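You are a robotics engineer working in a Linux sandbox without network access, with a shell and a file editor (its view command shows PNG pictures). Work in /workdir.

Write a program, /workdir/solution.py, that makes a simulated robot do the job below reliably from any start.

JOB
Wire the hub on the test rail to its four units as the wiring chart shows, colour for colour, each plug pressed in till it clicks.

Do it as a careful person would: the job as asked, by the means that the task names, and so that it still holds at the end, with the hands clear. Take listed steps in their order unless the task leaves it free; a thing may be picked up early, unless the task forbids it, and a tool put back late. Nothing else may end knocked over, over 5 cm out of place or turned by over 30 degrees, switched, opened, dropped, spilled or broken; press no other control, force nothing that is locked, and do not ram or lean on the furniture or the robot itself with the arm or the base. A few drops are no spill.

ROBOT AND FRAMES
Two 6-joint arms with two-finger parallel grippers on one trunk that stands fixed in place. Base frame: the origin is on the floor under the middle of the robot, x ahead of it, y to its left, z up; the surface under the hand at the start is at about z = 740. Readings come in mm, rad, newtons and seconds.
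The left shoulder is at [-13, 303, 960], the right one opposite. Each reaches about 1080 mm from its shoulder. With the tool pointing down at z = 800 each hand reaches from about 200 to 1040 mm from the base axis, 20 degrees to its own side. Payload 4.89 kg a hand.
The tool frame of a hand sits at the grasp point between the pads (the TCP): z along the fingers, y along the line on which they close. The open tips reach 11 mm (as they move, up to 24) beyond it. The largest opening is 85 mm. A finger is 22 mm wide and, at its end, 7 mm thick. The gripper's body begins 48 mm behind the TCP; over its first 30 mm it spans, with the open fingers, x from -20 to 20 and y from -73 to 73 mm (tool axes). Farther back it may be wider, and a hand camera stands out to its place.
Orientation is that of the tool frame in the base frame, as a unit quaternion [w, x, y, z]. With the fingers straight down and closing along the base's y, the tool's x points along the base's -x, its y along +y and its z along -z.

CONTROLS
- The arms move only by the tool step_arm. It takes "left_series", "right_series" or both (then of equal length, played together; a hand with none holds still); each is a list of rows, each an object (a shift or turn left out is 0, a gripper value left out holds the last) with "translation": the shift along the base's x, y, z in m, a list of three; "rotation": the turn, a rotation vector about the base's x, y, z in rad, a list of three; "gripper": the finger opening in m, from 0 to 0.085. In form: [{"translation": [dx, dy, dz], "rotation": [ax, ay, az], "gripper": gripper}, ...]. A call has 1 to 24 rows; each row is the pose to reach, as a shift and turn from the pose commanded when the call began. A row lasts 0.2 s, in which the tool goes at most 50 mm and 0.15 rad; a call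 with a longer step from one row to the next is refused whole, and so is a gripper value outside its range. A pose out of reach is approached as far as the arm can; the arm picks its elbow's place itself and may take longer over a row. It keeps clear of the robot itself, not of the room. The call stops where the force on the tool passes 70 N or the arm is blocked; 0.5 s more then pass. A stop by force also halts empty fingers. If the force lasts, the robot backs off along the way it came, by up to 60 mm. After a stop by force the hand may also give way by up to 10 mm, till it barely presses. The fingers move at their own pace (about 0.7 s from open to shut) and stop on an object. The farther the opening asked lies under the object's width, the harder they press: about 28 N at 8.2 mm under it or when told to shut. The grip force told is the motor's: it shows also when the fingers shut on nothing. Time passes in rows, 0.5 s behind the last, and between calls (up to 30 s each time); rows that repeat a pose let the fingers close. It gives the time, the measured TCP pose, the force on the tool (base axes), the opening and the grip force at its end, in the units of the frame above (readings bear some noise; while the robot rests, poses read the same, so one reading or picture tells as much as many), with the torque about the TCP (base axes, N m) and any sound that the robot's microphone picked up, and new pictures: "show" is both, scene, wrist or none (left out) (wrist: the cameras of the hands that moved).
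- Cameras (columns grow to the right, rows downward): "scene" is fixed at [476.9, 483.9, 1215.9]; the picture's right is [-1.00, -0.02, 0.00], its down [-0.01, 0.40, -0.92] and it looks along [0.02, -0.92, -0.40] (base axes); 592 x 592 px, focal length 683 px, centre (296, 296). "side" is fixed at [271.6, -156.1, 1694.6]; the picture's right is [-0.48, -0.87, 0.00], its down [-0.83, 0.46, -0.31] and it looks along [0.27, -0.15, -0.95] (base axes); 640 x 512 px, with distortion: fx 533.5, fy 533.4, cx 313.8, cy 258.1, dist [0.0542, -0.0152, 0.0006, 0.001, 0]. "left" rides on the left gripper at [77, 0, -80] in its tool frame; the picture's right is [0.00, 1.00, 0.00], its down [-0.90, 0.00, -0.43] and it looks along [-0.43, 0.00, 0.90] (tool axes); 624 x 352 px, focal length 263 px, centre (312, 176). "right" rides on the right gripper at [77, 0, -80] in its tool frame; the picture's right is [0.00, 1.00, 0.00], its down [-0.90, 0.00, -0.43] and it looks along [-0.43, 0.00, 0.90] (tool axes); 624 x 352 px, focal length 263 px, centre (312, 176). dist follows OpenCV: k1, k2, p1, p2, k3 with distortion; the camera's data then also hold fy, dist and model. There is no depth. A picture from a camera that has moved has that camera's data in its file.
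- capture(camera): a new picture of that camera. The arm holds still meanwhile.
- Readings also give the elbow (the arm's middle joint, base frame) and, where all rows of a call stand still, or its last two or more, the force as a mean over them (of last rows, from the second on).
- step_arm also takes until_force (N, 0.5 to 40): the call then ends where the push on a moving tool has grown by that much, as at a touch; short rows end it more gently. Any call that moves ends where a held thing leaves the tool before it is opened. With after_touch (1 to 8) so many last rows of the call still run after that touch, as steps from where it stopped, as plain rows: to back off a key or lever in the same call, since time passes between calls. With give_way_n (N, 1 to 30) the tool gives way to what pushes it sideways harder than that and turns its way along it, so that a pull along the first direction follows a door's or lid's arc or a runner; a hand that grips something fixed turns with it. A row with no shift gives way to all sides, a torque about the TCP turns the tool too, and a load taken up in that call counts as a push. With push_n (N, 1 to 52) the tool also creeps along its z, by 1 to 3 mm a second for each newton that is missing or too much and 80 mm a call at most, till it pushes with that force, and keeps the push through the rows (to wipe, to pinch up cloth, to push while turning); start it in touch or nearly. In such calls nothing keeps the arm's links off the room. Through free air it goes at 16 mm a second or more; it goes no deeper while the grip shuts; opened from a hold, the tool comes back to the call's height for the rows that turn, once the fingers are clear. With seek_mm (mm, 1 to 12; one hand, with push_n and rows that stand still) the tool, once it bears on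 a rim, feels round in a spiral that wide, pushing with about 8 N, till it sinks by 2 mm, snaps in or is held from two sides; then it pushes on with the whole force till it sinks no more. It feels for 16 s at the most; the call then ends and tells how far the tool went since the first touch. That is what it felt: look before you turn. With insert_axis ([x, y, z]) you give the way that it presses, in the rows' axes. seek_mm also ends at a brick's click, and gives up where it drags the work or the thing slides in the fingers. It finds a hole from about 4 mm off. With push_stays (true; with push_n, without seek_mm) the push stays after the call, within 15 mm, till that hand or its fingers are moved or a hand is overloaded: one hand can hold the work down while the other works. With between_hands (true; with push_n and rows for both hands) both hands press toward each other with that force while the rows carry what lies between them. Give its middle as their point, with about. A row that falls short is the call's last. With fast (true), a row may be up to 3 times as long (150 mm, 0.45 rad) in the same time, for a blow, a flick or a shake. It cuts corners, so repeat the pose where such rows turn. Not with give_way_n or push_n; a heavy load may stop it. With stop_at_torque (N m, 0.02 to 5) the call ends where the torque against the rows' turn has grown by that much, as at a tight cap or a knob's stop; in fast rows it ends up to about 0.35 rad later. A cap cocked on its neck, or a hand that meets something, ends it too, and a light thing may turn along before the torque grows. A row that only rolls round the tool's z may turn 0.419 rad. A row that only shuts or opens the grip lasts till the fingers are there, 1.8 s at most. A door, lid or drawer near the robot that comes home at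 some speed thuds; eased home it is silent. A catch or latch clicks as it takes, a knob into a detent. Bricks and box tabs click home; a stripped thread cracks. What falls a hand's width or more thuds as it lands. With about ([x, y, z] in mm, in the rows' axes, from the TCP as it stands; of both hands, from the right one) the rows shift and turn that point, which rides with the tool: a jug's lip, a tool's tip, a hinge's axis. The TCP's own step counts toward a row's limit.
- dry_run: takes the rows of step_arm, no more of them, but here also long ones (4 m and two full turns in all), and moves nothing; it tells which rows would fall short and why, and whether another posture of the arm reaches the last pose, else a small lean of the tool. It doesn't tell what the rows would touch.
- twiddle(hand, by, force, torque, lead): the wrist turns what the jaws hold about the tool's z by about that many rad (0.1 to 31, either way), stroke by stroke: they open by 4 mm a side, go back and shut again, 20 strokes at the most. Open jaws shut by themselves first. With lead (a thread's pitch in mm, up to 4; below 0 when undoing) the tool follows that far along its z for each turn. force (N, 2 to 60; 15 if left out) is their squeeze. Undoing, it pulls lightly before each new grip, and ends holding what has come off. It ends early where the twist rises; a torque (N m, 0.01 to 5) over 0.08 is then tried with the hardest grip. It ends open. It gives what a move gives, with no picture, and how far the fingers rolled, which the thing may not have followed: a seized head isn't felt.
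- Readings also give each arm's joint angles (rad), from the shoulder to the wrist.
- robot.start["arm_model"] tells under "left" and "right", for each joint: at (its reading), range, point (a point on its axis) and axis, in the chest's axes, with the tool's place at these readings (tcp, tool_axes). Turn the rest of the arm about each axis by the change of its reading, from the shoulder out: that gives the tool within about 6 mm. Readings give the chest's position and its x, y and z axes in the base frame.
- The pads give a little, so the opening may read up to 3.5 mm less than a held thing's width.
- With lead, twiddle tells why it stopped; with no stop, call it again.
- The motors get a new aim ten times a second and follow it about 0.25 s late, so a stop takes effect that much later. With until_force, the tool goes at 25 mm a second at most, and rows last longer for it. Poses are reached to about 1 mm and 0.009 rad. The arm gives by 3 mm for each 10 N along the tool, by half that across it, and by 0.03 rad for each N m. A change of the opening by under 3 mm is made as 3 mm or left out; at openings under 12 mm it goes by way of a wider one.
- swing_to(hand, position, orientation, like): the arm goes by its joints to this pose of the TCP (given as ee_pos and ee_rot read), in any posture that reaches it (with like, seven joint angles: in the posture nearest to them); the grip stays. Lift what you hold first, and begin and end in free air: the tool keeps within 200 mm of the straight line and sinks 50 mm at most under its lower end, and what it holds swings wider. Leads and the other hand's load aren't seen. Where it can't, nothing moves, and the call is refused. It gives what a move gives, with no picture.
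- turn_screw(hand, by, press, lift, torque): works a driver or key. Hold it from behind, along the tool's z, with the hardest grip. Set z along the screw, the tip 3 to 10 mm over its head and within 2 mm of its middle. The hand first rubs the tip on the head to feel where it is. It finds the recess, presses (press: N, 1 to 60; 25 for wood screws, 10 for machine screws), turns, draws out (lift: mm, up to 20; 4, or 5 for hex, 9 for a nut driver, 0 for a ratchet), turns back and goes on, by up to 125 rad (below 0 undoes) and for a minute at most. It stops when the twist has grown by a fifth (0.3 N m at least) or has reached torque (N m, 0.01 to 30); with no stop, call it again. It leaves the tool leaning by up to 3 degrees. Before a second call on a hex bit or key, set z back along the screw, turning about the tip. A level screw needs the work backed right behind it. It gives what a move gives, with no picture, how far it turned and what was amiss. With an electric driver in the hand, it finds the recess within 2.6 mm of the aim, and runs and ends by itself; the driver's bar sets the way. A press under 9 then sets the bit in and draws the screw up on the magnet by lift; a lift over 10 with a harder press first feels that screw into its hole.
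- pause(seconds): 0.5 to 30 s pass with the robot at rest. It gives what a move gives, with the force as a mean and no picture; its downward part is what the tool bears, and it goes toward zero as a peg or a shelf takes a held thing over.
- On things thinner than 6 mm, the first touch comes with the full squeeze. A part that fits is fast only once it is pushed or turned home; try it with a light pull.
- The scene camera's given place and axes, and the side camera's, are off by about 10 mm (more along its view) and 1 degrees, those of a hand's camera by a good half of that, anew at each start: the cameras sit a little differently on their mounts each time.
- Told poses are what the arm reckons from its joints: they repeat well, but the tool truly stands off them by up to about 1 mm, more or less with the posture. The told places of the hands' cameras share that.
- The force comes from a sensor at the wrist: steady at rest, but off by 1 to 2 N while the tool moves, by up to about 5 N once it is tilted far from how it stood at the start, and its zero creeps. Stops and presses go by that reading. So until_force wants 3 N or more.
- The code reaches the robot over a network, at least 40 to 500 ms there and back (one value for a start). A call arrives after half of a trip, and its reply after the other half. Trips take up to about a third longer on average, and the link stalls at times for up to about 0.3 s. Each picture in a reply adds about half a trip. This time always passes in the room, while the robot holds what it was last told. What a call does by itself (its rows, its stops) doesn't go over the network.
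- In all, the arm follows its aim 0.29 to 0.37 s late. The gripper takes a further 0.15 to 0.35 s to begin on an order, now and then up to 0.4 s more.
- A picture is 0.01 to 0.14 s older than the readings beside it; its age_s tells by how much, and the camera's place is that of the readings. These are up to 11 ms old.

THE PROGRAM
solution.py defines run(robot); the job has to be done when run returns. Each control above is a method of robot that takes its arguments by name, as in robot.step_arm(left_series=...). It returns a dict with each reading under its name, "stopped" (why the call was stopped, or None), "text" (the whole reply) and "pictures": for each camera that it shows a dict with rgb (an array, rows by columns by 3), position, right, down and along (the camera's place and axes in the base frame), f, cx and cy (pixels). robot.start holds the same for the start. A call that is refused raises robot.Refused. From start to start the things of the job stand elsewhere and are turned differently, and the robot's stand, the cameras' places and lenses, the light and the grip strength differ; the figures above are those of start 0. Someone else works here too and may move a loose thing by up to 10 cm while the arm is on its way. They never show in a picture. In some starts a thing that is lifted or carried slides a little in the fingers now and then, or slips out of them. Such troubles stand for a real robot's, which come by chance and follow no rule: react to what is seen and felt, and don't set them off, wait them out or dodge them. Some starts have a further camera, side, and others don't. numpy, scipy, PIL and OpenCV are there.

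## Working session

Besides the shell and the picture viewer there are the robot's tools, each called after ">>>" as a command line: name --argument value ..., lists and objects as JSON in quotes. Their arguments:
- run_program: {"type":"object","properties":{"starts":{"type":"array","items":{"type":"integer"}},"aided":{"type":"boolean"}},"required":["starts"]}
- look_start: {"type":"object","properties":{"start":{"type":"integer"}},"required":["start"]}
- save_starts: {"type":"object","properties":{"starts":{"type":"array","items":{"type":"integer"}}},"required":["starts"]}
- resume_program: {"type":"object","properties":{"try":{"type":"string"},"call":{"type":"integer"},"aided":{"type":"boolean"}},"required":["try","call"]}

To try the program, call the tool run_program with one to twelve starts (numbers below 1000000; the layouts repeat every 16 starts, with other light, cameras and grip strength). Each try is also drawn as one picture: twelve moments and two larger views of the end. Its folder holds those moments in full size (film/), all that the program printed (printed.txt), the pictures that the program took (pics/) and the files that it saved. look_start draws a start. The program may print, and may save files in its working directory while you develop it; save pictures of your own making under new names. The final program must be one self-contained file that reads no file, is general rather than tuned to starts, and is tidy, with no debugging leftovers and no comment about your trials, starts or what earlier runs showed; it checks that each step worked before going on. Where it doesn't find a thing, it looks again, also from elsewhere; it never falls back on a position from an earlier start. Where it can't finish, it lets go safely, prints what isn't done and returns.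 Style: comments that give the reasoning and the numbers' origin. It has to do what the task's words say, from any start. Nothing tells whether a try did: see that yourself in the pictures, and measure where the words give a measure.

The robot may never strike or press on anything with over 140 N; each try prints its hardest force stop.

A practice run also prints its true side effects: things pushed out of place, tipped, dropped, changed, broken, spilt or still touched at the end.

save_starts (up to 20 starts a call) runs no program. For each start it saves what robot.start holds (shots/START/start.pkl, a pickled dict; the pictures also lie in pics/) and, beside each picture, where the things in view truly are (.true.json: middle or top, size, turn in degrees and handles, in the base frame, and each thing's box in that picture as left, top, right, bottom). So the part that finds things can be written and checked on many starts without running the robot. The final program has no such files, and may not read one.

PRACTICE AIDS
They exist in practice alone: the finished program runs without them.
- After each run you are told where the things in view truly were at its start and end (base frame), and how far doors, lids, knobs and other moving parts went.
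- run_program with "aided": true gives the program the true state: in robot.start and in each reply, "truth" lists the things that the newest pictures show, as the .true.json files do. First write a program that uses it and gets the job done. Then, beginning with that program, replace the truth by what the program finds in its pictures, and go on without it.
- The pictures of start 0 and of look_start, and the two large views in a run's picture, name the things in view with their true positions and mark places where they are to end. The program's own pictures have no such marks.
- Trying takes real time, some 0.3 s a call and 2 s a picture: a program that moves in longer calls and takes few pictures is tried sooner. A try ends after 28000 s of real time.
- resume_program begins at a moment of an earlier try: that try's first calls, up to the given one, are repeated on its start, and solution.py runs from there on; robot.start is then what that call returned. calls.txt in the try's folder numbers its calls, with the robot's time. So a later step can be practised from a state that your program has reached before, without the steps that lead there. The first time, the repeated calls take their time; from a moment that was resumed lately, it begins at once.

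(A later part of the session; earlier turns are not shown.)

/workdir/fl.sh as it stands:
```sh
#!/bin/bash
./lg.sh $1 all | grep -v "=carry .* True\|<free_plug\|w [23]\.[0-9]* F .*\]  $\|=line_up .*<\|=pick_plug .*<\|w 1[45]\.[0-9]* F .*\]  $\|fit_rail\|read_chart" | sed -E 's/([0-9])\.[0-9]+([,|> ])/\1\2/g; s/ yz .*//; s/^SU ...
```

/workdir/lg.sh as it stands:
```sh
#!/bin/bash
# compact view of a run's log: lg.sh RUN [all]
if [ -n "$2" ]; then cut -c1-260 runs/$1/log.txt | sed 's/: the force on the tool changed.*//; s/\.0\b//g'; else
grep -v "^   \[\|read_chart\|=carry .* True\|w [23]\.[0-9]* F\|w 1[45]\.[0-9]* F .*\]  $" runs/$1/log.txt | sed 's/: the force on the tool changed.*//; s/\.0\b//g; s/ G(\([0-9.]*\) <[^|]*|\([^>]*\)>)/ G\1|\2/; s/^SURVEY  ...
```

```bash
cd /workdir; cat src/j_job.py; cat dev.py
```

```text
# ---------------------------------------------------------------------------------------------
# The job
# ---------------------------------------------------------------------------------------------

def camera_at(x, y, z, yaw, pitch):
    """The tool's pose that puts its camera here (it rides at 77, 0, -80)."""
    rot = turn(yaw, pitch) @ TOOL_DOWN
    return Pose(np.array([x, y, z]) - rot @ [77, 0, -80], rot)


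# Camera places, as for camera_at. The first ones face the sockets from different sides and
# slopes, which tells the camera's mounting from the rail's place.
RAIL_VIEWS = [(-150, 150, 165, -42, 35), (-150, 90, 200, 20, 20), (-190, 0, 130, 0, 48),
              (-150, -90, 200, -20, 20), (-150, -105, 165, 40, 30), (-105, 0, 210, 0, 8)]
CHART_VIEWS = [(-130, 0, 240, 0, 58), (-130, 90, 270, 0, 60), (-130, -90, 270, 0, 60), (-200, 0, 320, 0, 60)]
# These show each part of the work area at least three times.
BENCH_VIEWS = [(-45, -140, 290, 0, -20), (-60, 10, 290, 0, -20), (-45, 160, 290, 0, -20),
               (-210, 190, 290, 0, -20), (-270, 70, 290, 0, -20), (-190, -50, 290, 0, -20),
               (-260, -140, 290, 0, -20)]
# Nearer ones for a plug that those don't show; the first three see in under the units.
SECOND_VIEWS = [(-160, -130, 220, 0, 10), (-160, 20, 220, 0, 10), (-160, 170, 220, 0, 10),
                (-130, 230, 240, 0, -20), (-130, 90, 240, 0, -20), (-130, -90, 240, 0, -20)]

PARKING = -335.0        # where a waiting lead's bend is put; the bench ends at -390
ROUNDS = 40             # of looking and acting; a smooth job takes 13
SNAG = 6.0             # N; a lead weighs next to nothing, so this much means it is caught


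class GiveUp(Exception):
    pass


class Wiring:
    def __init__(self, robot):
        self.hand = Hand(robot, "right")
        self.chart = {}
        self.seated = {}            # socket: colour
        self.tries = Counter()
        self.lanes = None

    # ---- Getting ready ----

    def find_rail(self):
        """Find the rail and calibrate the camera on it. The hand goes low only after this."""
        hand = self.hand
        for x, y, z in [(490, -270, 160), (520, -200, 200), (440, -300, 220), (560, -100, 200)]:
            first = hand.look(camera_at(x, y, BENCH_GUESS + z, 0, 52), grip=0)
            rail, match = search_rail(first, Pose([x + 250, y, BENCH_GUESS], np.eye(3)), 130, 130,
                                      np.arange(-12, 13, 1.0), np.arange(-15, 16, 3.0))
            if match < 0.5:
                continue
            hand.wrist_limit = rail.pos[1] + WRIST_LIMIT
            views, rails = [first], [rail]
            for place in RAIL_VIEWS:
                views.append(hand.look(rail @ camera_at(*place)))
                rails.append(search_rail(views[-1], rail, 30, 30, np.arange(-3, 3.1, 0.5), np.arange(-12, 13, 2.0))[0])
            rail, mount, sightings, miss = fit_rail_and_mount(views, rails)
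            if sightings >= 25 and miss < 0.5 and abs(mount[:3]).max() < 25 and abs(rail.pos[2] - BENCH_GUESS) < 15:
                hand.mount, hand.wrist_limit = mount, WRIST_LIMIT
                hand.work_in(rail)
                return
        raise GiveUp("the test rail was not found")

    def find_chart(self):
        for place in CHART_VIEWS:
            self.chart = read_chart(self.hand.look(camera_at(*place))) or {}
            if self.chart:
                return
        raise GiveUp("the wiring chart could not be read")

    def survey(self):
        """Look the bench over, with the fingers shut so that they hide little."""
        hand = self.hand
        hand.move(raised(hand.aim, 100), rest=0)
        places = [camera_at(*place) for place in BENCH_VIEWS]
        nearest = np.argmin([np.linalg.norm(place.pos - hand.aim.pos) for place in places])
        looks = [Look(hand.look(place, grip=0)) for place in places[nearest:] + places[:nearest]]
        scene = Scene(looks, self.seated)
        if scene.missing() or scene.seated != self.seated:
            scene = Scene(looks + [Look(hand.look(camera_at(*place))) for place in SECOND_VIEWS], self.seated)
        self.seated = dict(scene.seated)
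        return scene

    # ---- Taking hold and letting go ----

    def go_over(self, grip, distance):
        """Open the fingers and bring them to this distance from the grip."""
        self.hand.move(raised(backed(grip.tool, distance), 100), grip=grip.opening, rest=0)
        return self.hand.move(backed(grip.tool, distance), step=25, until_force=SNAG)

    def close_on(self, grip):
        """Go down into the grip, feeling for the bench, and shut. False if something was in the way."""
        hand = self.hand
        if not hand.move(backed(grip.tool, 4), step=5, until_force=5):
            return False
        if not hand.move(backed(grip.tool, -2.5 if grip.on_bench else 0), step=0.8, until_force=4):
            if (grip.tool.pos - hand.aim.pos) @ grip.tool.rot[:, 2] > 3:
                return False
            hand.move(hand.aim.shifted(0.4 * UP))
        hand.move(grip=0, rest=7)
        return True

    def let_go(self, opening):
        """Open a little, and wider once clear, so that no cable stays caught between the fingers."""
        hand = self.hand
        hand.move(grip=opening, rest=5)
        hand.move(backed(hand.aim, 20), step=10)
        hand.move(raised(hand.aim, 110), step=15, grip=50, rest=0)

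    # ---- Dragging a lead by its cable ----

    def drag(self, plans):
        """Carry out the best of these plans (cost, count, grip, motion) that the arm can do."""
        hand = self.hand
        for _, count, grip, motion in sorted(plans, key=lambda plan: plan[0]):
            if not hand.can_go(raised(grip.tool, 100), grip.tool, motion @ grip.tool, raised(motion @ grip.tool, 110)):
                continue
            self.tries[count] += 1
            if self.go_over(grip, 12) and self.close_on(grip) and 1 < hand.width < 7:
                start = hand.aim.shifted(6 * UP)    # clear of cables that lie in the way
                if hand.move(start, motion @ start, step=10, until_force=SNAG):
                    hand.move(motion @ start.shifted(-4.5 * UP), step=2, until_force=5)
            self.let_go(CABLE_OPENING)
            return True
        return False

    def plan_parking(self, scene, colour):
        """A grip and a motion that draw a lead back by its bend into its lane."""
        cable, plugs = scene.cables[colour], scene.loose[colour]
        ends = np.array([plug.pos for plug in plugs]) if plugs else cable[[cable[:, 0].argmax()]]
        bend = cable[cKDTree(ends).query(cable)[0].argmax()]
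        heading = heading_of(ends.mean(axis=0) - bend)
        motion = flat_motion(bend, heading, [PARKING, self.lanes.get(colour, 0)], heading - np.clip(heading, -60, 60))
        return grip_on_cable(scene, colour, motion, lambda point: 0.06 * np.linalg.norm(point - bend)), motion

    def park_a_lead(self, scene):
        """Wired leads arch over the bench before the rail, and would trap what lies there. So the
        waiting leads are drawn back first. Returns whether there was one to draw back."""
        plans = []
        for colour in COLOURS:
            plugs = scene.loose[colour]
            clear = len(plugs) == 2 and all(p.pos[0] < -ARCH_REACH for p in plugs) and any(p.pos[1] > WRIST_LIMIT + 10 for p in plugs)
            if scene.ends_left(colour) == 2 and not clear and len(scene.cables[colour]) > 30 and self.tries["park", colour] < 3:
                grip, motion = self.plan_parking(scene, colour)
                if grip:
                    # From the left first: the lanes lie further left than the leads do.
                    cost = grip.cost - 0.003 * self.lanes.get(colour, 0) + self.tries["park", colour]
                    plans.append((cost, ("park", colour), grip, motion))
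        return self.drag(plans)

    def free_plug(self, scene, colour, plug):
        """Drag a plug that can't be taken where it lies, by its cable, to an open place."""
        along = way_along(scene.cables[colour], plug.pos)
        own = scene.points(colour)
        others = cKDTree(np.concatenate([scene.others(colour), own[along(own) > 120]])[:, :2])
        heading = angles(plug.rot)[0]
        new_heading = heading - np.clip(heading - np.clip(heading, -45, 45), -50, 50)

        def slack(point, motion):
            """What is to spare of the cable to a wired end, which 7 N would pull out. The cable
            leaves its socket straight, so only 85 % of its length are counted."""
            return min([0.85 * (LEAD_LENGTH - along(point)) - np.linalg.norm(motion.to_world(point) - anchor.pos)
                        for anchor in scene.anchors(colour)], default=np.inf)

        motions = []
        for place in itertools.product(np.arange(-290, -90, 15.0), np.arange(-130, 270, 15.0)):
            motion = flat_motion(plug.pos, heading, place, new_heading)
            way = np.linalg.norm(place - plug.pos[:2])
            # A lead springs back by some way, so each new try goes further.
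            if way > 25 + 15 * self.tries["free", colour] and slack(plug.to_world([-45, 0, 0]), motion) > 0:
                gap = others.query(place)[0]
                motions.append((0.01 * way + 0.1 * max(0, 40 - gap) + 0.02 * max(0, place[0] + 140), motion))
        plans = []
        for cost, motion in sorted(motions, key=lambda rated: rated[0])[:24:3]:
            grip = grip_on_cable(scene, colour, motion, lambda point: (
                0.04 * abs(along(point) - 40) if along(point) < 150 and slack(point, motion) > 0 else np.inf))
            if grip:
                plans.append((cost + grip.cost, ("free", colour), grip, motion))
        return self.drag(plans)

    # ---- Wiring ----

    def pick_plug(self, colour, plug, grip):
        """Take a plug, after a last look: it may have been moved. Returns its pose in the hand."""
        hand = self.hand
        if not self.go_over(grip, 22):
            return None
        look = Look(hand.look())
        now = settled(fit_plug([look], colour, [plug], plug, np.array([3, 3, 0.1, 0.02, 0.02, 0.15]))[0])
        if np.linalg.norm(now.pos - plug.pos) > 4 or boot_seen(look, colour, now) < 0.4:
            return None
        grip = grip._replace(tool=flat_motion(plug.pos, angles(plug.rot)[0], now.pos, angles(now.rot)[0]) @ grip.tool)
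        hand.move(backed(grip.tool, 14), rest=0)
        if not self.close_on(grip) or not 13 < hand.width < 18:
            return None
        return once_gripped(hand.pose, now)

    def see_held(self, look, colour, held):
        """The plug's pose in the hand as this look shows it; None if it isn't plainly there."""
        before = expected = look.view.tool @ held
        for _ in range(3):
            starts = [expected] + [expected.nudged([x, 0, 0, 0, pitch, 0]) for x in (-3, 3) for pitch in (-0.3, 0.3)]
            plug = fit_plug([look], colour, starts, expected, np.array([3, 1, 1, 0.03, 0.05, 0.03]))[0]
            if np.linalg.norm(plug.pos - expected.pos) < 2.5:
                break
            expected = plug
        if boot_seen(look, colour, plug) < 0.4 or np.linalg.norm(plug.pos - expected.pos) > 2.5:
            return None
        # One picture tells the distance poorly (to 0.9 mm, and 1.5 mm too far as the pads cover
        # the body's edges). So the known distance is kept, the more the less the plug has moved.
        sight = plug.to_world([12, 0, 0]) - look.eye
        sight /= np.linalg.norm(sight)
        back = before.pos - plug.pos
        moved = np.linalg.norm(np.cross(back, sight) @ look.view.tool.rot[:, 1])
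        trust = 0.9 ** 2 / (0.9 ** 2 + 0.3 ** 2 + (1.5 * moved) ** 2)
        plug = plug.shifted(sight * (trust * (back @ sight) - (1 - trust) * 1.5))
        return between_pads(look.view.tool.inverse() @ plug, roll_in_hand(held))

    def draw_back(self, held):
        """If the held plug's nose is in a socket, pull it out straight."""
        x, _, z = (self.hand.aim @ held).pos
        if x > -20 and z > 40:
            self.hand.move(self.hand.aim.shifted([-14, 0, 0]), step=1.5)

    def carry(self, socket, held, first_end):
        self.draw_back(held)
        return bool(tool_for_plug(socket, held)) and self.hand.move(
            *carry_path(self.hand.aim, held, socket, first_end), step=10, until_force=SNAG)

    def line_up(self, colour, socket, held):
        """Set the nose before the socket, by looks that show both. Returns the plug's pose in the
        hand and the tool's pose at which it would be home, or None twice."""
        hand = self.hand
        for _ in range(3):
            look = Look(hand.look())
            held = self.see_held(look, colour, held)
            home = held and tool_for_plug(socket, held)
            if not home:
                return None, None
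            mouth = spot_socket(look.view, Pose(np.zeros(3), np.eye(3)), socket, 2.5)
            if mouth is not None:
                # This sighting is about as good as the rail's calibration: take their mean.
                home = home.shifted((mouth - socket_point(socket)) / 2)
            front = home.shifted([-STAND_OFF, 0, 0])
            near = np.linalg.norm(front.pos - hand.aim.pos) < 2.5 and np.linalg.norm(swing_between(hand.aim, front)) < 0.08
            if near:
                break
            if not hand.move(front, step=3, until_force=SNAG):
                return None, None
        return held, home

    def press_home(self, home):
        """Push the nose in, in steps of up to 5 N (the arm gives), till the latch clicks.

        The slot takes it with a force that rises to 15 N over 4.5 mm, while the rim doesn't yield.
        Each step also gives way to the sideways force, so the slot's bevel centres the nose."""
        hand = self.hand
        hand.move(home.shifted([-10.5, 0, 0]), step=3, rest=3)
        zero, touch, force = hand.force, None, np.zeros(3)
        # At 3 mm beyond home the plug has slid in the fingers, and they are about to meet the unit.
        while hand.pose.pos[0] < home.pos[0] + 3 and not hand.clicked:
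            hand.move(hand.aim.shifted([1.5, *(0.2 * force[1:] * (touch is not None))]), rest=3)
            force = hand.force - zero
            if touch is None and -force[0] > 2:
                touch = hand.pose.pos[0]
            if -force[0] > 11.5 and -force[0] > min(26, 11.5 + 5 * max(0, hand.pose.pos[0] - touch - 0.7)):
                break
        clicked = hand.clicked
        hand.move(hand.aim.shifted([hand.pose.pos[0] - hand.aim.pos[0], 0, 0]), step=1.5, rest=2)
        return clicked

    def insert(self, colour, socket, held):
        """Try for the slot, which takes the nose from 1 mm and 3 degrees off: at the aim, then
        round it, and with more and less of a tilted grip's roll (no picture tells it that well)."""
        hand, roll = self.hand, roll_in_hand(held)
        for side, up, share in [(0, 0, 1), (0, -1, 1), (0, 1, 1), (0, 0, 1.2), (-1, 0, 1), (1, 0, 1), (0, 0, 0.5)]:
            held, home = self.line_up(colour, socket, between_pads(held, share * roll))
            if not home:
                return False
            if self.press_home(home.shifted([0, side, up])):
                return True
            hand.move(hand.aim.shifted([home.pos[0] - STAND_OFF - hand.aim.pos[0], 0, 0]), step=2)
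        return False

    def lay_down(self, spot, *way):
        """Bring the held plug this way and down, till it or the fingers touch the bench."""
        hand = self.hand
        if hand.move(*way, step=10, until_force=SNAG) and hand.move(raised(spot, 18), step=10, until_force=SNAG):
            hand.move(spot.shifted(UP), step=1.5, until_force=4)

    def wire(self, scene, colour, plug, socket, grip):
        """Take a plug to its socket. Returns False, with nothing moved, if the arm can't."""
        hand, first_end = self.hand, scene.ends_left(colour) == 2
        path = carry_path(grip.tool, once_gripped(grip.tool, plug), socket, first_end)
        if not hand.can_go(raised(grip.tool, 100), grip.tool, *path):
            return False
        self.tries["wire", colour] += 1
        held = self.pick_plug(colour, plug, grip)
        if held and self.carry(socket, held, first_end) and self.insert(colour, socket, held):
            self.seated[socket] = colour
            self.tries["wire", colour] = self.tries["free", colour] = 0
        elif held and hand.width > 8:
            # Back to where it was taken, which is a free place, for a fresh grip.
            spot = grip.tool.shifted([min(0, -50 - grip.tool.pos[0]), 0, 0])
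            self.lay_down(spot, raised(hand.aim, CARRY_HEIGHT), raised(spot, CARRY_HEIGHT))
        self.let_go(PLUG_OPENING)
        return True

    def lay_anew(self, scene, colour):
        """Lift a lead by one plug, even a wired one, till it hangs free of the others and
        untwists; then lay it in the widest gap. Returns whether it could be taken."""
        hand = self.hand
        others = cKDTree(scene.others(colour)[:, :2])
        lane = max(np.arange(-90, 240, 10.0), key=lambda y: min(
            others.query([(x, y) for x in range(-340, -170, 20)])[0].min(), 150) - 0.05 * abs(y - 50))
        plans = [(grip_on_plug(scene, colour, plug, None), plug) for plug in scene.anchors(colour) or scene.loose[colour]]
        for grip, plug in sorted((plan for plan in plans if plan[0]), key=lambda plan: plan[0].cost):
            spot = raised(Pose([-190, lane, 5], np.eye(3)) @ plug.inverse() @ grip.tool, 3)
            high = spot.shifted([-40, 0, 290])
            if grip.cost < 10 and hand.can_go(raised(grip.tool, 100), grip.tool, raised(grip.tool, 100), high, spot):
                self.tries["anew", colour] += 1
                held = self.pick_plug(colour, plug, grip)
                if held:
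                    self.draw_back(held)
                    self.seated = {socket: wired for socket, wired in self.seated.items() if wired != colour}
                    self.lay_down(spot, raised(hand.aim, CARRY_HEIGHT), high)
                    for count in ("park", "free", "wire"):
                        self.tries[count, colour] = 0
                self.let_go(PLUG_OPENING)
                return True
        return False

    def options(self, scene, colour):
        """Each way to go on with a lead, best first, as (cost, plug, socket, grip or None)."""
        sockets = [socket for socket in self.chart[colour] if socket not in scene.seated]
        options = []
        for plug, socket in itertools.product(scene.loose[colour], sockets):
            grip = grip_on_plug(scene, colour, plug, socket)
            cost = min(grip.cost, 8) if grip else 8
            if len(sockets) == 2:
                cost += trouble_of_start(scene, colour, plug, socket, self.chart, scene.waiting)
            options.append((cost, plug, socket, grip))
        if colour in scene.missing() and scene.far_end(colour):
            options.append((25, scene.far_end(colour), None, None))
        return sorted(options, key=lambda option: option[0])

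    def go_on_with(self, scene, colour, options):
        """Wire an end of this lead, or else better its lie. Returns whether anything was done."""
        failed, freed, relaid = (self.tries[count, colour] for count in ("wire", "free", "anew"))
        begun = scene.ends_left(colour) == 1
        for _, plug, socket, grip in options:
            if grip and grip.cost < 3.5 and failed < 2 and self.wire(scene, colour, plug, socket, grip):
                return True
            # A begun lead's plug that stands on edge is held so by the cable's twist.
            on_edge = begun and abs(angles(plug.rot)[2]) > 55
            if freed < 2 and failed < 2 and not on_edge and self.free_plug(scene, colour, plug):
                return True
            if grip and grip.cost < 8 + 2 * relaid and failed < 2 and self.wire(scene, colour, plug, socket, grip):
                return True
        return relaid < 3 and self.lay_anew(scene, colour)

    def wire_an_end(self, scene):
        """Finish a lead that is begun, else begin the one that leaves the least trouble."""
        plans = []
        for colour in filter(scene.ends_left, COLOURS):
            options = self.options(scene, colour)
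            rank = options[0][0] if options else 30
            rank += 4 * self.tries["anew", colour] + outlook(scene, self.chart, scene.waiting - {colour})
            plans.append((colour in scene.waiting, rank, colour, options))
        return any(self.go_on_with(scene, colour, options) for _, _, colour, options in sorted(plans))

    def work(self):
        self.find_rail()
        self.find_chart()
        for _ in range(ROUNDS):
            scene = self.survey()
            if len(self.seated) == len(SOCKETS):
                return
            self.lanes = self.lanes or lanes(scene)
            if not (self.park_a_lead(scene) or self.wire_an_end(scene)):
                # Nothing is left to try: start counting afresh.
                self.tries = Counter(idle=self.tries["idle"] + 1)
                if self.tries["idle"] > 3:
                    break
        raise GiveUp("no way was found to go on")


def run(robot):
    # The right arm does the job; the left one may start in its way, and goes to its own side.
    left = Hand(robot, "left")
    left.move(Pose([420, 330, 1120], TOOL_DOWN))
    job = Wiring(robot)
    try:
        job.work()
    except GiveUp as reason:
        print("Not done:", reason, "- still empty:", ", ".join(s for s in SOCKETS if s not in job.seated))


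# ======================= DEV ONLY =======================
import pickle as _pk, time as _tm, traceback as _tb
_LOG = open('log.txt', 'w')
_REC = []
ROUNDS = 28
def _fmt(x):
    if isinstance(x, Pose): return '<%s|%s>' % (','.join('%.1f' % v for v in x.pos), ','.join('%.0f' % v for v in angles(x.rot if x.rot[2, 2] > -0.3 else x.rot @ TOOL_DOWN)))
    if isinstance(x, Grip): return 'G(%.1f %s)' % (x.cost, _fmt(x.tool))
    if isinstance(x, (tuple, list)): return '[' + ' '.join(_fmt(v) for v in x) + ']'
    if isinstance(x, np.ndarray): return str(np.round(x, 1).tolist())
    if isinstance(x, (float, np.floating)): return '%.2f' % x
    if isinstance(x, (Scene, Look, View)): return ''
    return str(x)
def _log(*a):
    _LOG.write(' '.join(_fmt(v) for v in a) + '\n'); _LOG.flush()
_N = [0]; _FEED = None
_move = Hand.move
def _dmove(self, *t, **k):
    if not hasattr(self.robot, '_wrapped'):
        f = self.robot.step_arm
        def g(**kw):
            _N[0] += 1
            r = f(**kw)
            bad = [k for k in r if 'leant' in k]
            if bad: _log('  !!', _N[0], bad); print('LEANT', bad)
            return r
        self.robot.step_arm = g; self.robot._wrapped = 1
    ok = _move(self, *t, **k)
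    r = self.reply
    if k.get('rest') == 3 and _FEED is not None: _FEED.append((self.pose.pos, self.force))
    elif (not ok and k.get('step') != 0.8) or r.get('heard') or k.get('rest') == 7:
        _log('    call', _N[0], 't', r['time_s'], self.pose, 'w', self.width, 'F', self.force, (r['stopped'] or ('' if ok else 'SHORT'))[:70].replace('stopped in row', '').replace('(right hand)', ''), r.get('heard') or '')
    return ok
Hand.move = _dmove
def _wrap(name):
    f = getattr(Wiring, name)
    def g(self, *a):
        _log(' >' + name, _N[0], *a)
        out = f(self, *a)
        if out is not None and out is not True: _log(' <' + name, out)
        return out
    setattr(Wiring, name, g)
for _n in ('free_plug', 'wire', 'lay_anew', 'lay_down'): _wrap(_n)
_over = Wiring.go_over
def _dover(self, grip, d):
    if d == 12: _log(' >drag', _N[0], grip)
    return _over(self, grip, d)
Wiring.go_over = _dover
_can = Hand.can_go
def _dcan(self, *t):
    out = _can(self, *t); _N[0] += 1
    if not out: _log('  =cannot', _N[0], t)
    return out
Hand.can_go = _dcan
def _wrapout(name):
    f = getattr(Wiring, name)
    def g(self, *a):
        out = f(self, *a)
        _log('  =' + name, _N[0], out)
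        return out
    setattr(Wiring, name, g)
for _n in ('line_up', 'carry', 'pick_plug'): _wrapout(_n)
_press = Wiring.press_home
def _dpress(self, home):
    global _FEED
    _FEED = []
    out = _press(self, home)
    z = _FEED[0][1]
    _log('  =press', _N[0], 'CLICK' if out else 'miss', ' '.join('%.1f:%.0f' % (p[0] - home.pos[0], z[0] - f[0]) for p, f in _FEED if z[0] - f[0] > 2), 'yz', (_FEED[-1][0] - home.pos)[1:], (_FEED[-1][1] - z)[1:], 'w', self.hand.width)
    _FEED = None
    return out
Wiring.press_home = _dpress
def _wrapfn(name, show):
    f = globals()[name]
    def g(*a):
        out = f(*a)
        _log('   ', name, show(out))
        return out
    globals()[name] = g
_wrapfn('fit_rail_and_mount', lambda o: (o[0], o[1][:3], o[1][3:] * 1000, o[2], o[3])); _wrapfn('read_chart', lambda o: o)
_spot = spot_socket
def spot_socket(view, rail, name, reach):
    out = _spot(view, rail, name, reach)
    if reach == 2.5 and (out is None or abs(out - socket_point(name)).max() > 0.8): _log('    spot', None if out is None else out - socket_point(name))
    return out
_look = Hand.look
def _dlook(self, *t, **k):
    v = _look(self, *t, **k)
    p = dict(self.reply['pictures']['right']); p['rgb'] = cv2.imencode('.png', np.asarray(p['rgb']))[1]
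    v.number = len(_REC)
    _REC.append((_N[0], p, (self.frame.pos, self.frame.rot), self.mount, (self.pose.pos, self.pose.rot), self.width, self.reply.get('truth')))
    return v
Hand.look = _dlook
_survey = Wiring.survey
def _dsurvey(self):
    t = _tm.process_time()
    before = dict(self.seated)
    s = _survey(self)
    _log('SURVEY call', _N[0], 'looks', s.looks[0].view.number, 't', self.hand.reply['time_s'], 'cpu %.0f' % (_tm.process_time() - t), 'seated', len(s.seated),
         'LOST' if len(before) > len(s.seated) else '', ' '.join('%.2f' % likeness_at(s.looks, c, seated_pose(k)) for k, c in before.items()))
    _log('  ', *[(c[0], s.loose[c]) for c in COLOURS if s.ends_left(c)])
    return s
Wiring.survey = _dsurvey
_run = run
def run(robot):
    t = _tm.time()
    try:
        _run(robot)
    except Exception:
        _log(_tb.format_exc()); print(_tb.format_exc()[-600:])
    _log('END real', _tm.time() - t)
    _pk.dump(_REC, open('rec.pkl', 'wb'))
```

>>> run_program --starts '[6,8,7,13]' --aided true

```text
start 6: the program ran to its end; ended at 1699 s after 678 calls; force stops 0; side effects: none; picture: runs/024_start6/film.png
truly, at the start (base frame, mm): red signal lead middle [549.0, -304.0, 744.0]; red lead plug middle [640.0, -308.0, 745.0], turned -110.0 degrees; red lead plug middle [636.0, -357.0, 745.0], turned -111.0 degrees; yellow signal lead middle [497.0, -68.0, 743.0]; yellow lead plug middle [594.0, -61.0, 745.0], turned -100.0 degrees; yellow lead plug middle [585.0, -108.0, 745.0], turned -100.0 degrees; green signal lead middle [455.0, -440.0, 743.0]; green lead plug middle [535.0, -387.0, 745.0], turned -71.0 degrees; green lead plug middle [551.0, -432.0, 745.0], turned -71.0 degrees; blue signal lead middle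 [532.0, -246.0, 746.0]; blue lead plug middle [623.0, -235.0, 746.0], turned -93.0 degrees; blue lead plug middle [595.0, -187.0, 749.0], turned 172.0 degrees; tail servo middle [587.0, 78.0, 762.0], turned 0.0 degrees; tail servo middle [587.0, 130.0, 762.0], turned 0.0 degrees; servo arm middle [487.0, 181.0, 759.0], turned -90.0 degrees; thumb nut middle [487.0, 235.0, 764.0], turned -90.0 degrees
truly, at the end (base frame, mm): red signal lead middle [609.0, -163.0, 777.0]; red lead plug middle [679.0, -252.0, 794.0], turned -91.0 degrees; red lead plug middle [679.0, -65.0, 794.0], turned -86.0 degrees; yellow signal lead middle [610.0, -216.0, 774.0]; yellow lead plug middle [679.0, -286.0, 794.0], turned -94.0 degrees; yellow lead plug middle [679.0, -145.0, 794.0], turned -89.0 degrees; green signal lead middle [629.0, -321.0, 774.0]; green lead plug middle [678.0, -396.0, 794.0], turned -85.0 degrees; green lead plug middle [679.0, -219.0, 794.0], turned -90.0 degrees; blue signal lead middle [600.0, -402.0, 778.0]; blue lead plug middle [679.0, -474.0, 794.0], turned -91.0 degrees; blue lead plug middle [679.0, -321.0, 794.0], turned -89.0 degrees; servo arm middle [487.0, 289.0, 759.0], turned -90.0 degrees; thumb nut middle [487.0, 235.0, 764.0], turned -90.0 degrees; clamp bar middle [487.0, 385.0, 746.0], turned -90.0 degrees; peg strip middle [487.0, 235.0, 749.0], turned -90.0 degrees

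start 8: the program ran to its end; ended at 1055 s after 475 calls; force stops 0; side effects: none; picture: runs/024_start8/film.png
truly, at the start (base frame, mm): red signal lead middle [494.0, -357.0, 743.0]; red lead plug middle [569.0, -295.0, 745.0], turned -65.0 degrees; red lead plug middle [590.0, -338.0, 745.0], turned -64.0 degrees; yellow signal lead middle [525.0, -40.0, 743.0]; yellow lead plug middle [622.0, -45.0, 745.0], turned -107.0 degrees; yellow lead plug middle [608.0, -91.0, 745.0], turned -107.0 degrees; green signal lead middle [442.0, -388.0, 744.0]; green lead plug middle [535.0, -407.0, 745.0], turned -117.0 degrees; green lead plug middle [517.0, -452.0, 745.0], turned -117.0 degrees; blue signal lead middle [490.0, -244.0, 743.0]; blue lead plug middle [573.0, -194.0, 745.0], turned -74.0 degrees; blue lead plug middle [587.0, -240.0, 745.0], turned -74.0 degrees; tail servo middle [587.0, 78.0, 762.0], turned 0.0 degrees; tail servo middle [587.0, 130.0, 762.0], turned 0.0 degrees; servo arm middle [487.0, 181.0, 759.0], turned -90.0 degrees; thumb nut middle [487.0, 235.0, 764.0], turned -90.0 degrees
truly, at the end (base frame, mm): red signal lead middle [611.0, -156.0, 781.0]; red lead plug middle [679.0, -252.0, 794.0], turned -93.0 degrees; red lead plug middle [679.0, -65.0, 794.0], turned -89.0 degrees; yellow signal lead middle [606.0, -218.0, 783.0]; yellow lead plug middle [679.0, -287.0, 794.0], turned -90.0 degrees; yellow lead plug middle [679.0, -145.0, 794.0], turned -90.0 degrees; green signal lead middle [596.0, -308.0, 780.0]; green lead plug middle [679.0, -219.0, 794.0], turned -86.0 degrees; green lead plug middle [679.0, -394.0, 794.0], turned -91.0 degrees; blue signal lead middle [593.0, -397.0, 780.0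]; blue lead plug middle [679.0, -321.0, 794.0], turned -90.0 degrees; blue lead plug middle [679.0, -475.0, 794.0], turned -91.0 degrees; wiring chart middle [878.0, -139.0, 873.0], turned -88.0 degrees; servo arm middle [487.0, 289.0, 759.0], turned -90.0 degrees; thumb nut middle [487.0, 235.0, 764.0], turned -90.0 degrees; clamp bar middle [487.0, 385.0, 746.0], turned -90.0 degrees

start 7: the program ran to its end; ended at 877 s after 355 calls; force stops 0; side effects: none; picture: runs/024_start7/film.png
truly, at the start (base frame, mm): red signal lead middle [603.0, -312.0, 743.0]; red lead plug middle [699.0, -308.0, 745.0], turned -102.0 degrees; red lead plug middle [689.0, -355.0, 745.0], turned -102.0 degrees; yellow signal lead middle [618.0, -115.0, 743.0]; yellow lead plug middle [697.0, -59.0, 745.0], turned -69.0 degrees; yellow lead plug middle [714.0, -104.0, 745.0], turned -69.0 degrees; green signal lead middle [466.0, -394.0, 743.0]; green lead plug middle [561.0, -380.0, 745.0], turned -96.0 degrees; green lead plug middle [556.0, -428.0, 745.0], turned -96.0 degrees; blue signal lead middle [563.0, -208.0, 743.0]; blue lead plug middle [659.0, -190.0, 745.0], turned -94.0 degrees; blue lead plug middle [655.0, -238.0, 745.0], turned -94.0 degrees; tail servo middle [637.0, 78.0, 762.0], turned 0.0 degrees; tail servo middle [637.0, 130.0, 762.0], turned 0.0 degrees; servo arm middle [537.0, 181.0, 759.0], turned -90.0 degrees; thumb nut middle [537.0, 235.0, 764.0], turned -90.0 degrees
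truly, at the end (base frame, mm): red signal lead middle [662.0, -157.0, 780.0]; red lead plug middle [729.0, -253.0, 794.0], turned -91.0 degrees; red lead plug middle [729.0, -65.0, 794.0], turned -90.0 degrees; yellow signal lead middle [656.0, -218.0, 782.0]; yellow lead plug middle [729.0, -287.0, 794.0], turned -91.0 degrees; yellow lead plug middle [729.0, -145.0, 794.0], turned -90.0 degrees; green signal lead middle [646.0, -307.0, 779.0]; green lead plug middle [728.0, -220.0, 794.0], turned -87.0 degrees; green lead plug middle [729.0, -394.0, 794.0], turned -93.0 degrees; blue signal lead middle [642.0, -398.0, 779.0]; blue lead plug middle [728.0, -321.0, 794.0], turned -90.0 degrees; blue lead plug middle [729.0, -475.0, 794.0], turned -91.0 degrees; wiring chart middle [910.0, -215.0, 873.0], turned -88.0 degrees; servo arm middle [537.0, 289.0, 759.0], turned -90.0 degrees; thumb nut middle [537.0, 235.0, 764.0], turned -90.0 degrees; clamp bar middle [537.0, 385.0, 746.0], turned -90.0 degrees

start 13: the program ran to its end; ended at 1075 s after 489 calls; force stops 0; side effects: none; picture: runs/024_start13/film.png
truly, at the start (base frame, mm): red signal lead middle [563.0, -316.0, 743.0]; red lead plug middle [659.0, -306.0, 745.0], turned -99.0 degrees; red lead plug middle [652.0, -354.0, 745.0], turned -99.0 degrees; yellow signal lead middle [446.0, -135.0, 743.0]; yellow lead plug middle [547.0, -94.0, 745.0], turned -79.0 degrees; yellow lead plug middle [528.0, -194.0, 745.0], turned -109.0 degrees; green signal lead middle [576.0, -435.0, 743.0]; green lead plug middle [672.0, -431.0, 745.0], turned -101.0 degrees; green lead plug middle [663.0, -478.0, 745.0], turned -101.0 degrees; blue signal lead middle [475.0, -226.0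, 743.0]; blue lead plug middle [568.0, -222.0, 745.0], turned -100.0 degrees; blue lead plug middle [567.0, -262.0, 745.0], turned -101.0 degrees; tail servo middle [587.0, 78.0, 762.0], turned 0.0 degrees; tail servo middle [587.0, 130.0, 762.0], turned 0.0 degrees; servo arm middle [487.0, 181.0, 759.0], turned -90.0 degrees; thumb nut middle [487.0, 235.0, 764.0], turned -90.0 degrees
truly, at the end (base frame, mm): red signal lead middle [608.0, -159.0, 790.0]; red lead plug middle [679.0, -253.0, 794.0], turned -90.0 degrees; red lead plug middle [679.0, -65.0, 794.0], turned -90.0 degrees; yellow signal lead middle [594.0, -215.0, 773.0]; yellow lead plug middle [679.0, -145.0, 794.0], turned -89.0 degrees; yellow lead plug middle [679.0, -287.0, 794.0], turned -91.0 degrees; green signal lead middle [597.0, -304.0, 775.0]; green lead plug middle [679.0, -219.0, 794.0], turned -89.0 degrees; green lead plug middle [678.0, -394.0, 794.0], turned -95.0 degrees; blue signal lead middle [593.0, -397.0, 778.0]; blue lead plug middle [679.0, -321.0, 794.0], turned -90.0 degrees; blue lead plug middle [679.0, -475.0, 794.0], turned -91.0 degrees; wiring chart middle [868.0, -279.0, 873.0], turned -93.0 degrees; servo arm middle [487.0, 289.0, 759.0], turned -90.0 degrees; thumb nut middle [487.0, 235.0, 764.0], turned -90.0 degrees; clamp bar middle [487.0, 385.0, 746.0], turned -90.0 degrees
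```

```bash
cd /workdir; cp final.py keep/final_024.py; cat sm.py; python sm.py 024; ./fl.sh 024_start6
```

```text
# one line a run: the sequence of actions
import sys,glob,re
for d in sorted(sum((glob.glob(f'/workdir/runs/{a}_start*') for a in sys.argv[1:]),[])):
    out=[];last=None
    try: L=open(d+'/log.txt').read().split('\n')
    except: continue
    for l in L:
        if l.startswith('SURVEY') and 'LOST' in l: out.append('LOST')
        elif l.startswith(' >free_plug'): out.append('free:'+l.split()[2][0]); last='free'
        elif l.startswith(' >drag'):
            if last!='free': out.append('d')
            last=None
        elif l.startswith(' >wire'):
            m=re.search(r'\d+ +(\w+) <.*?> (\w+ ?\d?) G\(([\d.]+)',l); out.append('%s>%s%s'%(m[1][0],m[2][:1]+m[2].strip()[-1] if 'HUB' in m[2] else m[2][:3],'(%s)'%m[3] if float(m[3])>2.5 else ''))
        elif '=press' in l:
            f=max([int(x.split(':')[1]) for x in l.split() if ':' in x and x[0] in '-0123456789']+[0])
            out[-1]+=('!' if 'CLICK' in l else 'x')+(str(f) if f>16 and 'CLICK' in l else '')
        elif '=carry' in l and 'False' in l: out[-1]+='[carry]'
        elif '=line_up' in l and 'None' in l: out[-1]+='[line]'
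        elif '=pick_plug' in l and 'None' in l: out[-1]+='[pick]'
        elif l.startswith(' >topple'): out.append('topple')
        elif l.startswith(' >') and not l.startswith(' >put_back') and not l.startswith(' >lay_down'): out.append(l.split()[0][1:])
        elif 'pop' in l.split()[-1:] or 'thud' in l: out.append(l.split()[-1].upper())
        elif '=cannot' in l: out[-1]+='[cannot]'
        elif l.startswith(' <') and 'False' in l: out[-1]+='~'
        elif 'SHORT' in l: out.append('SHORT')
        elif '!!' in l: out.append('LEANT')
        elif 'Traceback' in l: out.append('CRASH')
    print(d.split('/')[-1],' '.join(out),L[-2][9:13] if len(L)>1 else '')
024_start13 d d d g>H1x! g>COM! free:y y>H3! d d y>AIR! free:r r>H2xx! r>RECx!20 b>TEL! b>H4! 580.
024_start6 d d d d d g>H1! g>COM! r>H2! free:r POP LOST free:r POP LOST d r>REC! d y>AIR! y>H3! b>TEL[cannot]~ free:b b>TEL! b>H4(2.9)! g>H1[cannot]~ free:g g>H1x! g>COM! 939.
024_start7 d d d r>H2! r>REC! g>H1! g>COMx! y>AIR! y>H3! b>TEL! b>H4! 454.
024_start8 d d d r>H2! r>REC! g>H1! g>COM! y>AIRx[line] y>AIR! y>H3! b>TELxxxxxx[line] b>TEL! b>H4! 562.
L10 n0  [r [<-47,-37,5|-20> <-51,-87,5|-21>]] [y [<-102,161,6|-11,2,1> <-93,208,5|-11>]] [g [<-136,-162,5|19> <-152,-117,5|19>]] [b [<-64,34,6|-3,-7,-0> <-91,82,9|53,5,80>]]
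 >drag 26 G(1 <-253,210,26|85,30,0>)
L23 n0  [r [<-47,-37,5|-20> <-51,-87,5|-21>]] [y [<-175,220,5|-2> <-175,170,5|-4>]] [g [<-136,-162,5|19> <-152,-117,5|19>]] [b [<-64,34,6|-3,-7,-0>]]
 >drag 52 G(1 <-215,11,26|87,-30,0>)
L36 n0  [r [<-173,-32,5|-23> <-160,4,5|-24>]] [y [<-174,170,5|-4> <-175,220,5|-2>]] [g [<-136,-162,5|19> <-152,-117,5|19>]] [b [<-183,71,6|-21,-8,-1> <-175,91,11|16,9,-85>]]
 >drag 78 G(1 <-291,-191,26|-64,30,0>)
L49 n0  [r [<-173,-33,5|-23> <-160,4,5|-24>]] [y [<-175,170,5|-4> <-175,220,5|-2>]] [g [<-181,-155,5|-15> <-183,-110,5|-16>]] [b [<-183,71,6|-21,-8,-1>]]
 >drag 104 G(1 <-333,86,26|89,-30,0>)
L62 n0  [r [<-173,-33,5|-23> <-160,4,5|-24>]] [y [<-174,170,5|-4> <-175,220,5|-2>]] [g [<-181,-155,5|-14> <-183,-110,5|-16>]] [b [<-182,72,6|-22,-8,-0>]]
 >drag 130 G(1 <-331,87,26|83,-30,0>)
L75 n0  [r [<-173,-33,5|-23> <-160,4,5|-24>]] [y [<-174,170,5|-4> <-175,220,5|-2>]] [g [<-181,-155,5|-14> <-183,-110,5|-17>]] [b [<-182,72,6|-22,-9,-1>]]
 >wire 155  green <-183,-110,5|-17> HUB 1 G(0 <-190,-107,24|-17,2,-0>)
  =press 178 CLICK
L90 n1  [r [<-160,4,5|-24> <-173,-33,5|-24>]] [y [<-174,171,5|-4> <-175,220,5|-2>]] [g [<-197,-92,5|-96>]] [b [<-182,72,5|-22,-9,-0> <-175,93,12|22,15,-4>]]
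 >wire 195  green <-197,-92,5|-96> COMPASS G(0 <-196,-85,24|-96,2,0>)
  =press 217 CLICK
L105 n2  [r [<-173,-32,5|-23> <-160,4,5|-24>]] [y [<-174,170,5|-3> <-175,220,5|-1>]] [b [<-182,72,6|-21,-8,-3> <-174,92,14|17,17,-69>]]
 >wire 228  red <-160,4,5|-24> HUB 2 G(0 <-167,7,24|-24,2,0>)
  =press 251 CLICK
L114 n3  [r [<-32,-88,5|-27>]] [y [<-174,170,5|-4> <-175,220,5|-2>]] [b [<-112,121,8|43,-11,-11>]]
 >free_plug 268  red <-32,-88,5|-27>
 >drag 269 G(1 <-82,-64,26|-22,15,0>)
    call 276 t 720 <-129,-76,33|-22,15,0> w 3 F [2, -0, -0.8]  8 
    call 279 t 725 <-155,-65,132|-22,15,0> w 50 F [1, -0, -1.3]  pop
L127 n2 LOST [r [<-71,-109,5|-45>]] [y [<-174,170,5|-3> <-175,220,5|-2>]] [g [<-65,-138,5|-48>]] [b [<-117,128,8|47,-9,-17> <-135,137,9|86,-1,43>]]
 >free_plug 293  red <-71,-109,5|-45>
 >drag 294 G(2 <-136,-48,26|-45,-15,0>)
    call 301 t 785 <-172,-58,33|-45,-15,0> w 3 F [0, 0, 0.9]  7 
L140 n1 LOST [r [<-96,-115,5|-41>]] [y [<-174,170,5|-4> <-175,220,5|-2>]] [g [<-28,28,5|12> <-84,-138,5|-35>]] [b [<-118,129,8|45,-8,-24> <-137,138,8|86,-1,36>]]
 >drag 319 G(2 <-195,-40,26|65,-15,-0>)
L153 n1  [r [<-186,-145,5|-84>]] [y [<-174,170,5|-3> <-175,220,5|-2>]] [g [<-208,-172,5|-10> <-178,-49,5|8,-7,-1>]] [b [<-117,128,8|45,-9,-20>]]
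 >wire 343  red <-186,-145,5|-84> RECEIVER G(0 <-186,-138,24|-84,2,0>)
  =press 367 CLICK
L168 n2  [y [<-174,170,5|-4> <-175,220,5|-2>]] [g [<-189,-135,5|-69>]] [b [<-94,164,8|49,-8,-10> <-118,170,8|98,2,87>]]
 >drag 385 G(5 <-156,81,26|40,-30,0>)
L181 n2  [y [<-175,171,5|-3> <-175,220,5|-1>]] [g [<-317,-86,5|87,-8,1> <-153,-146,5|44>]] [b [<-336,-49,5|102> <-320,-72,9|-36,6,68>]]
 >wire 405  yellow <-175,171,5|-3> AIRSPEED G(0 <-182,171,24|-3,2,0>)
  =press 428 CLICK
L190 n3  [y [<-147,244,5|81>]] [g [<-153,-146,5|44> <-317,-85,5|87,-7,1>]] [b [<-336,-48,5|102>]]
 >wire 445  yellow <-147,244,5|81> HUB 3 G(0 <-149,236,24|81,2,0>)
  =press 467 CLICK
L205 n4  [g [<-153,-146,5|44> <-317,-85,5|87,-7,1>]] [b [<-336,-49,5|103>]]
 >wire 484  blue <-336,-49,5|103> TELEMETRY G(2 <-341,-57,28|103,2,-16>)
  =cannot 485 [<-366,-66,123|103,2,-16> <-341,-57,28|103,2,-16> <-341,-57,99|103,2,-16> <-341,-200,100|0,2,-12> <-34,-200,100|0,2,-12> <-34,-200,78|0,2,-12>]
 <wire False
 >free_plug 485  blue <-336,-49,5|103>
 >drag 486 G(5 <-285,-164,26|14,-30,0>)
L218 n4  [g [<-195,-139,5|12> <-308,-2,5|55,-7,2>]] [b [<-296,49,5|68>]]
 >wire 511  blue <-296,49,5|68> TELEMETRY G(2 <-305,45,28|69,2,-16>)
  =press 535 CLICK
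L233 n5  [g [<-193,-85,5|131> <-264,-124,5|133>]] [b [<-246,-108,6|125,1,13>]]
 >wire 546  blue <-246,-108,6|125,1,13> HUB 4 G(2 <-235,-110,29|124,3,19>)
  =press 569 CLICK
L242 n6  [g [<-240,-124,5|166> <-206,-68,5|174>]]
 >wire 580  green <-206,-68,5|174> HUB 1 G(0 <-199,-69,24|174,2,0>)
  =cannot 581 [<-195,-70,124|174,2,0> <-199,-69,24|174,2,0> <-199,-69,95|174,2,0> <-199,51,95|0,2,0> <-34,51,95|0,2,0> <-34,51,73|0,2,0>]
 <wire False
 >free_plug 581  green <-206,-68,5|174>
 >drag 582 G(0 <-172,-72,26|-8,-15,0>)
L249 n6  [g [<-240,-125,5|157> <-190,-63,5|155>]]
 >wire 601  green <-190,-63,5|155> HUB 1 G(0 <-184,-66,24|155,2,0>)
  =press 621 miss -6.4:6 -6:9 -5.6:13
  =press 634 CLICK
L259 n7  [g [<-240,-115,5|-173>]]
 >wire 645  green <-240,-115,5|-173> COMPASS G(0 <-232,-114,24|-173,2,0>)
  =press 667 CLICK
L268 n8  
END real 939.81
```

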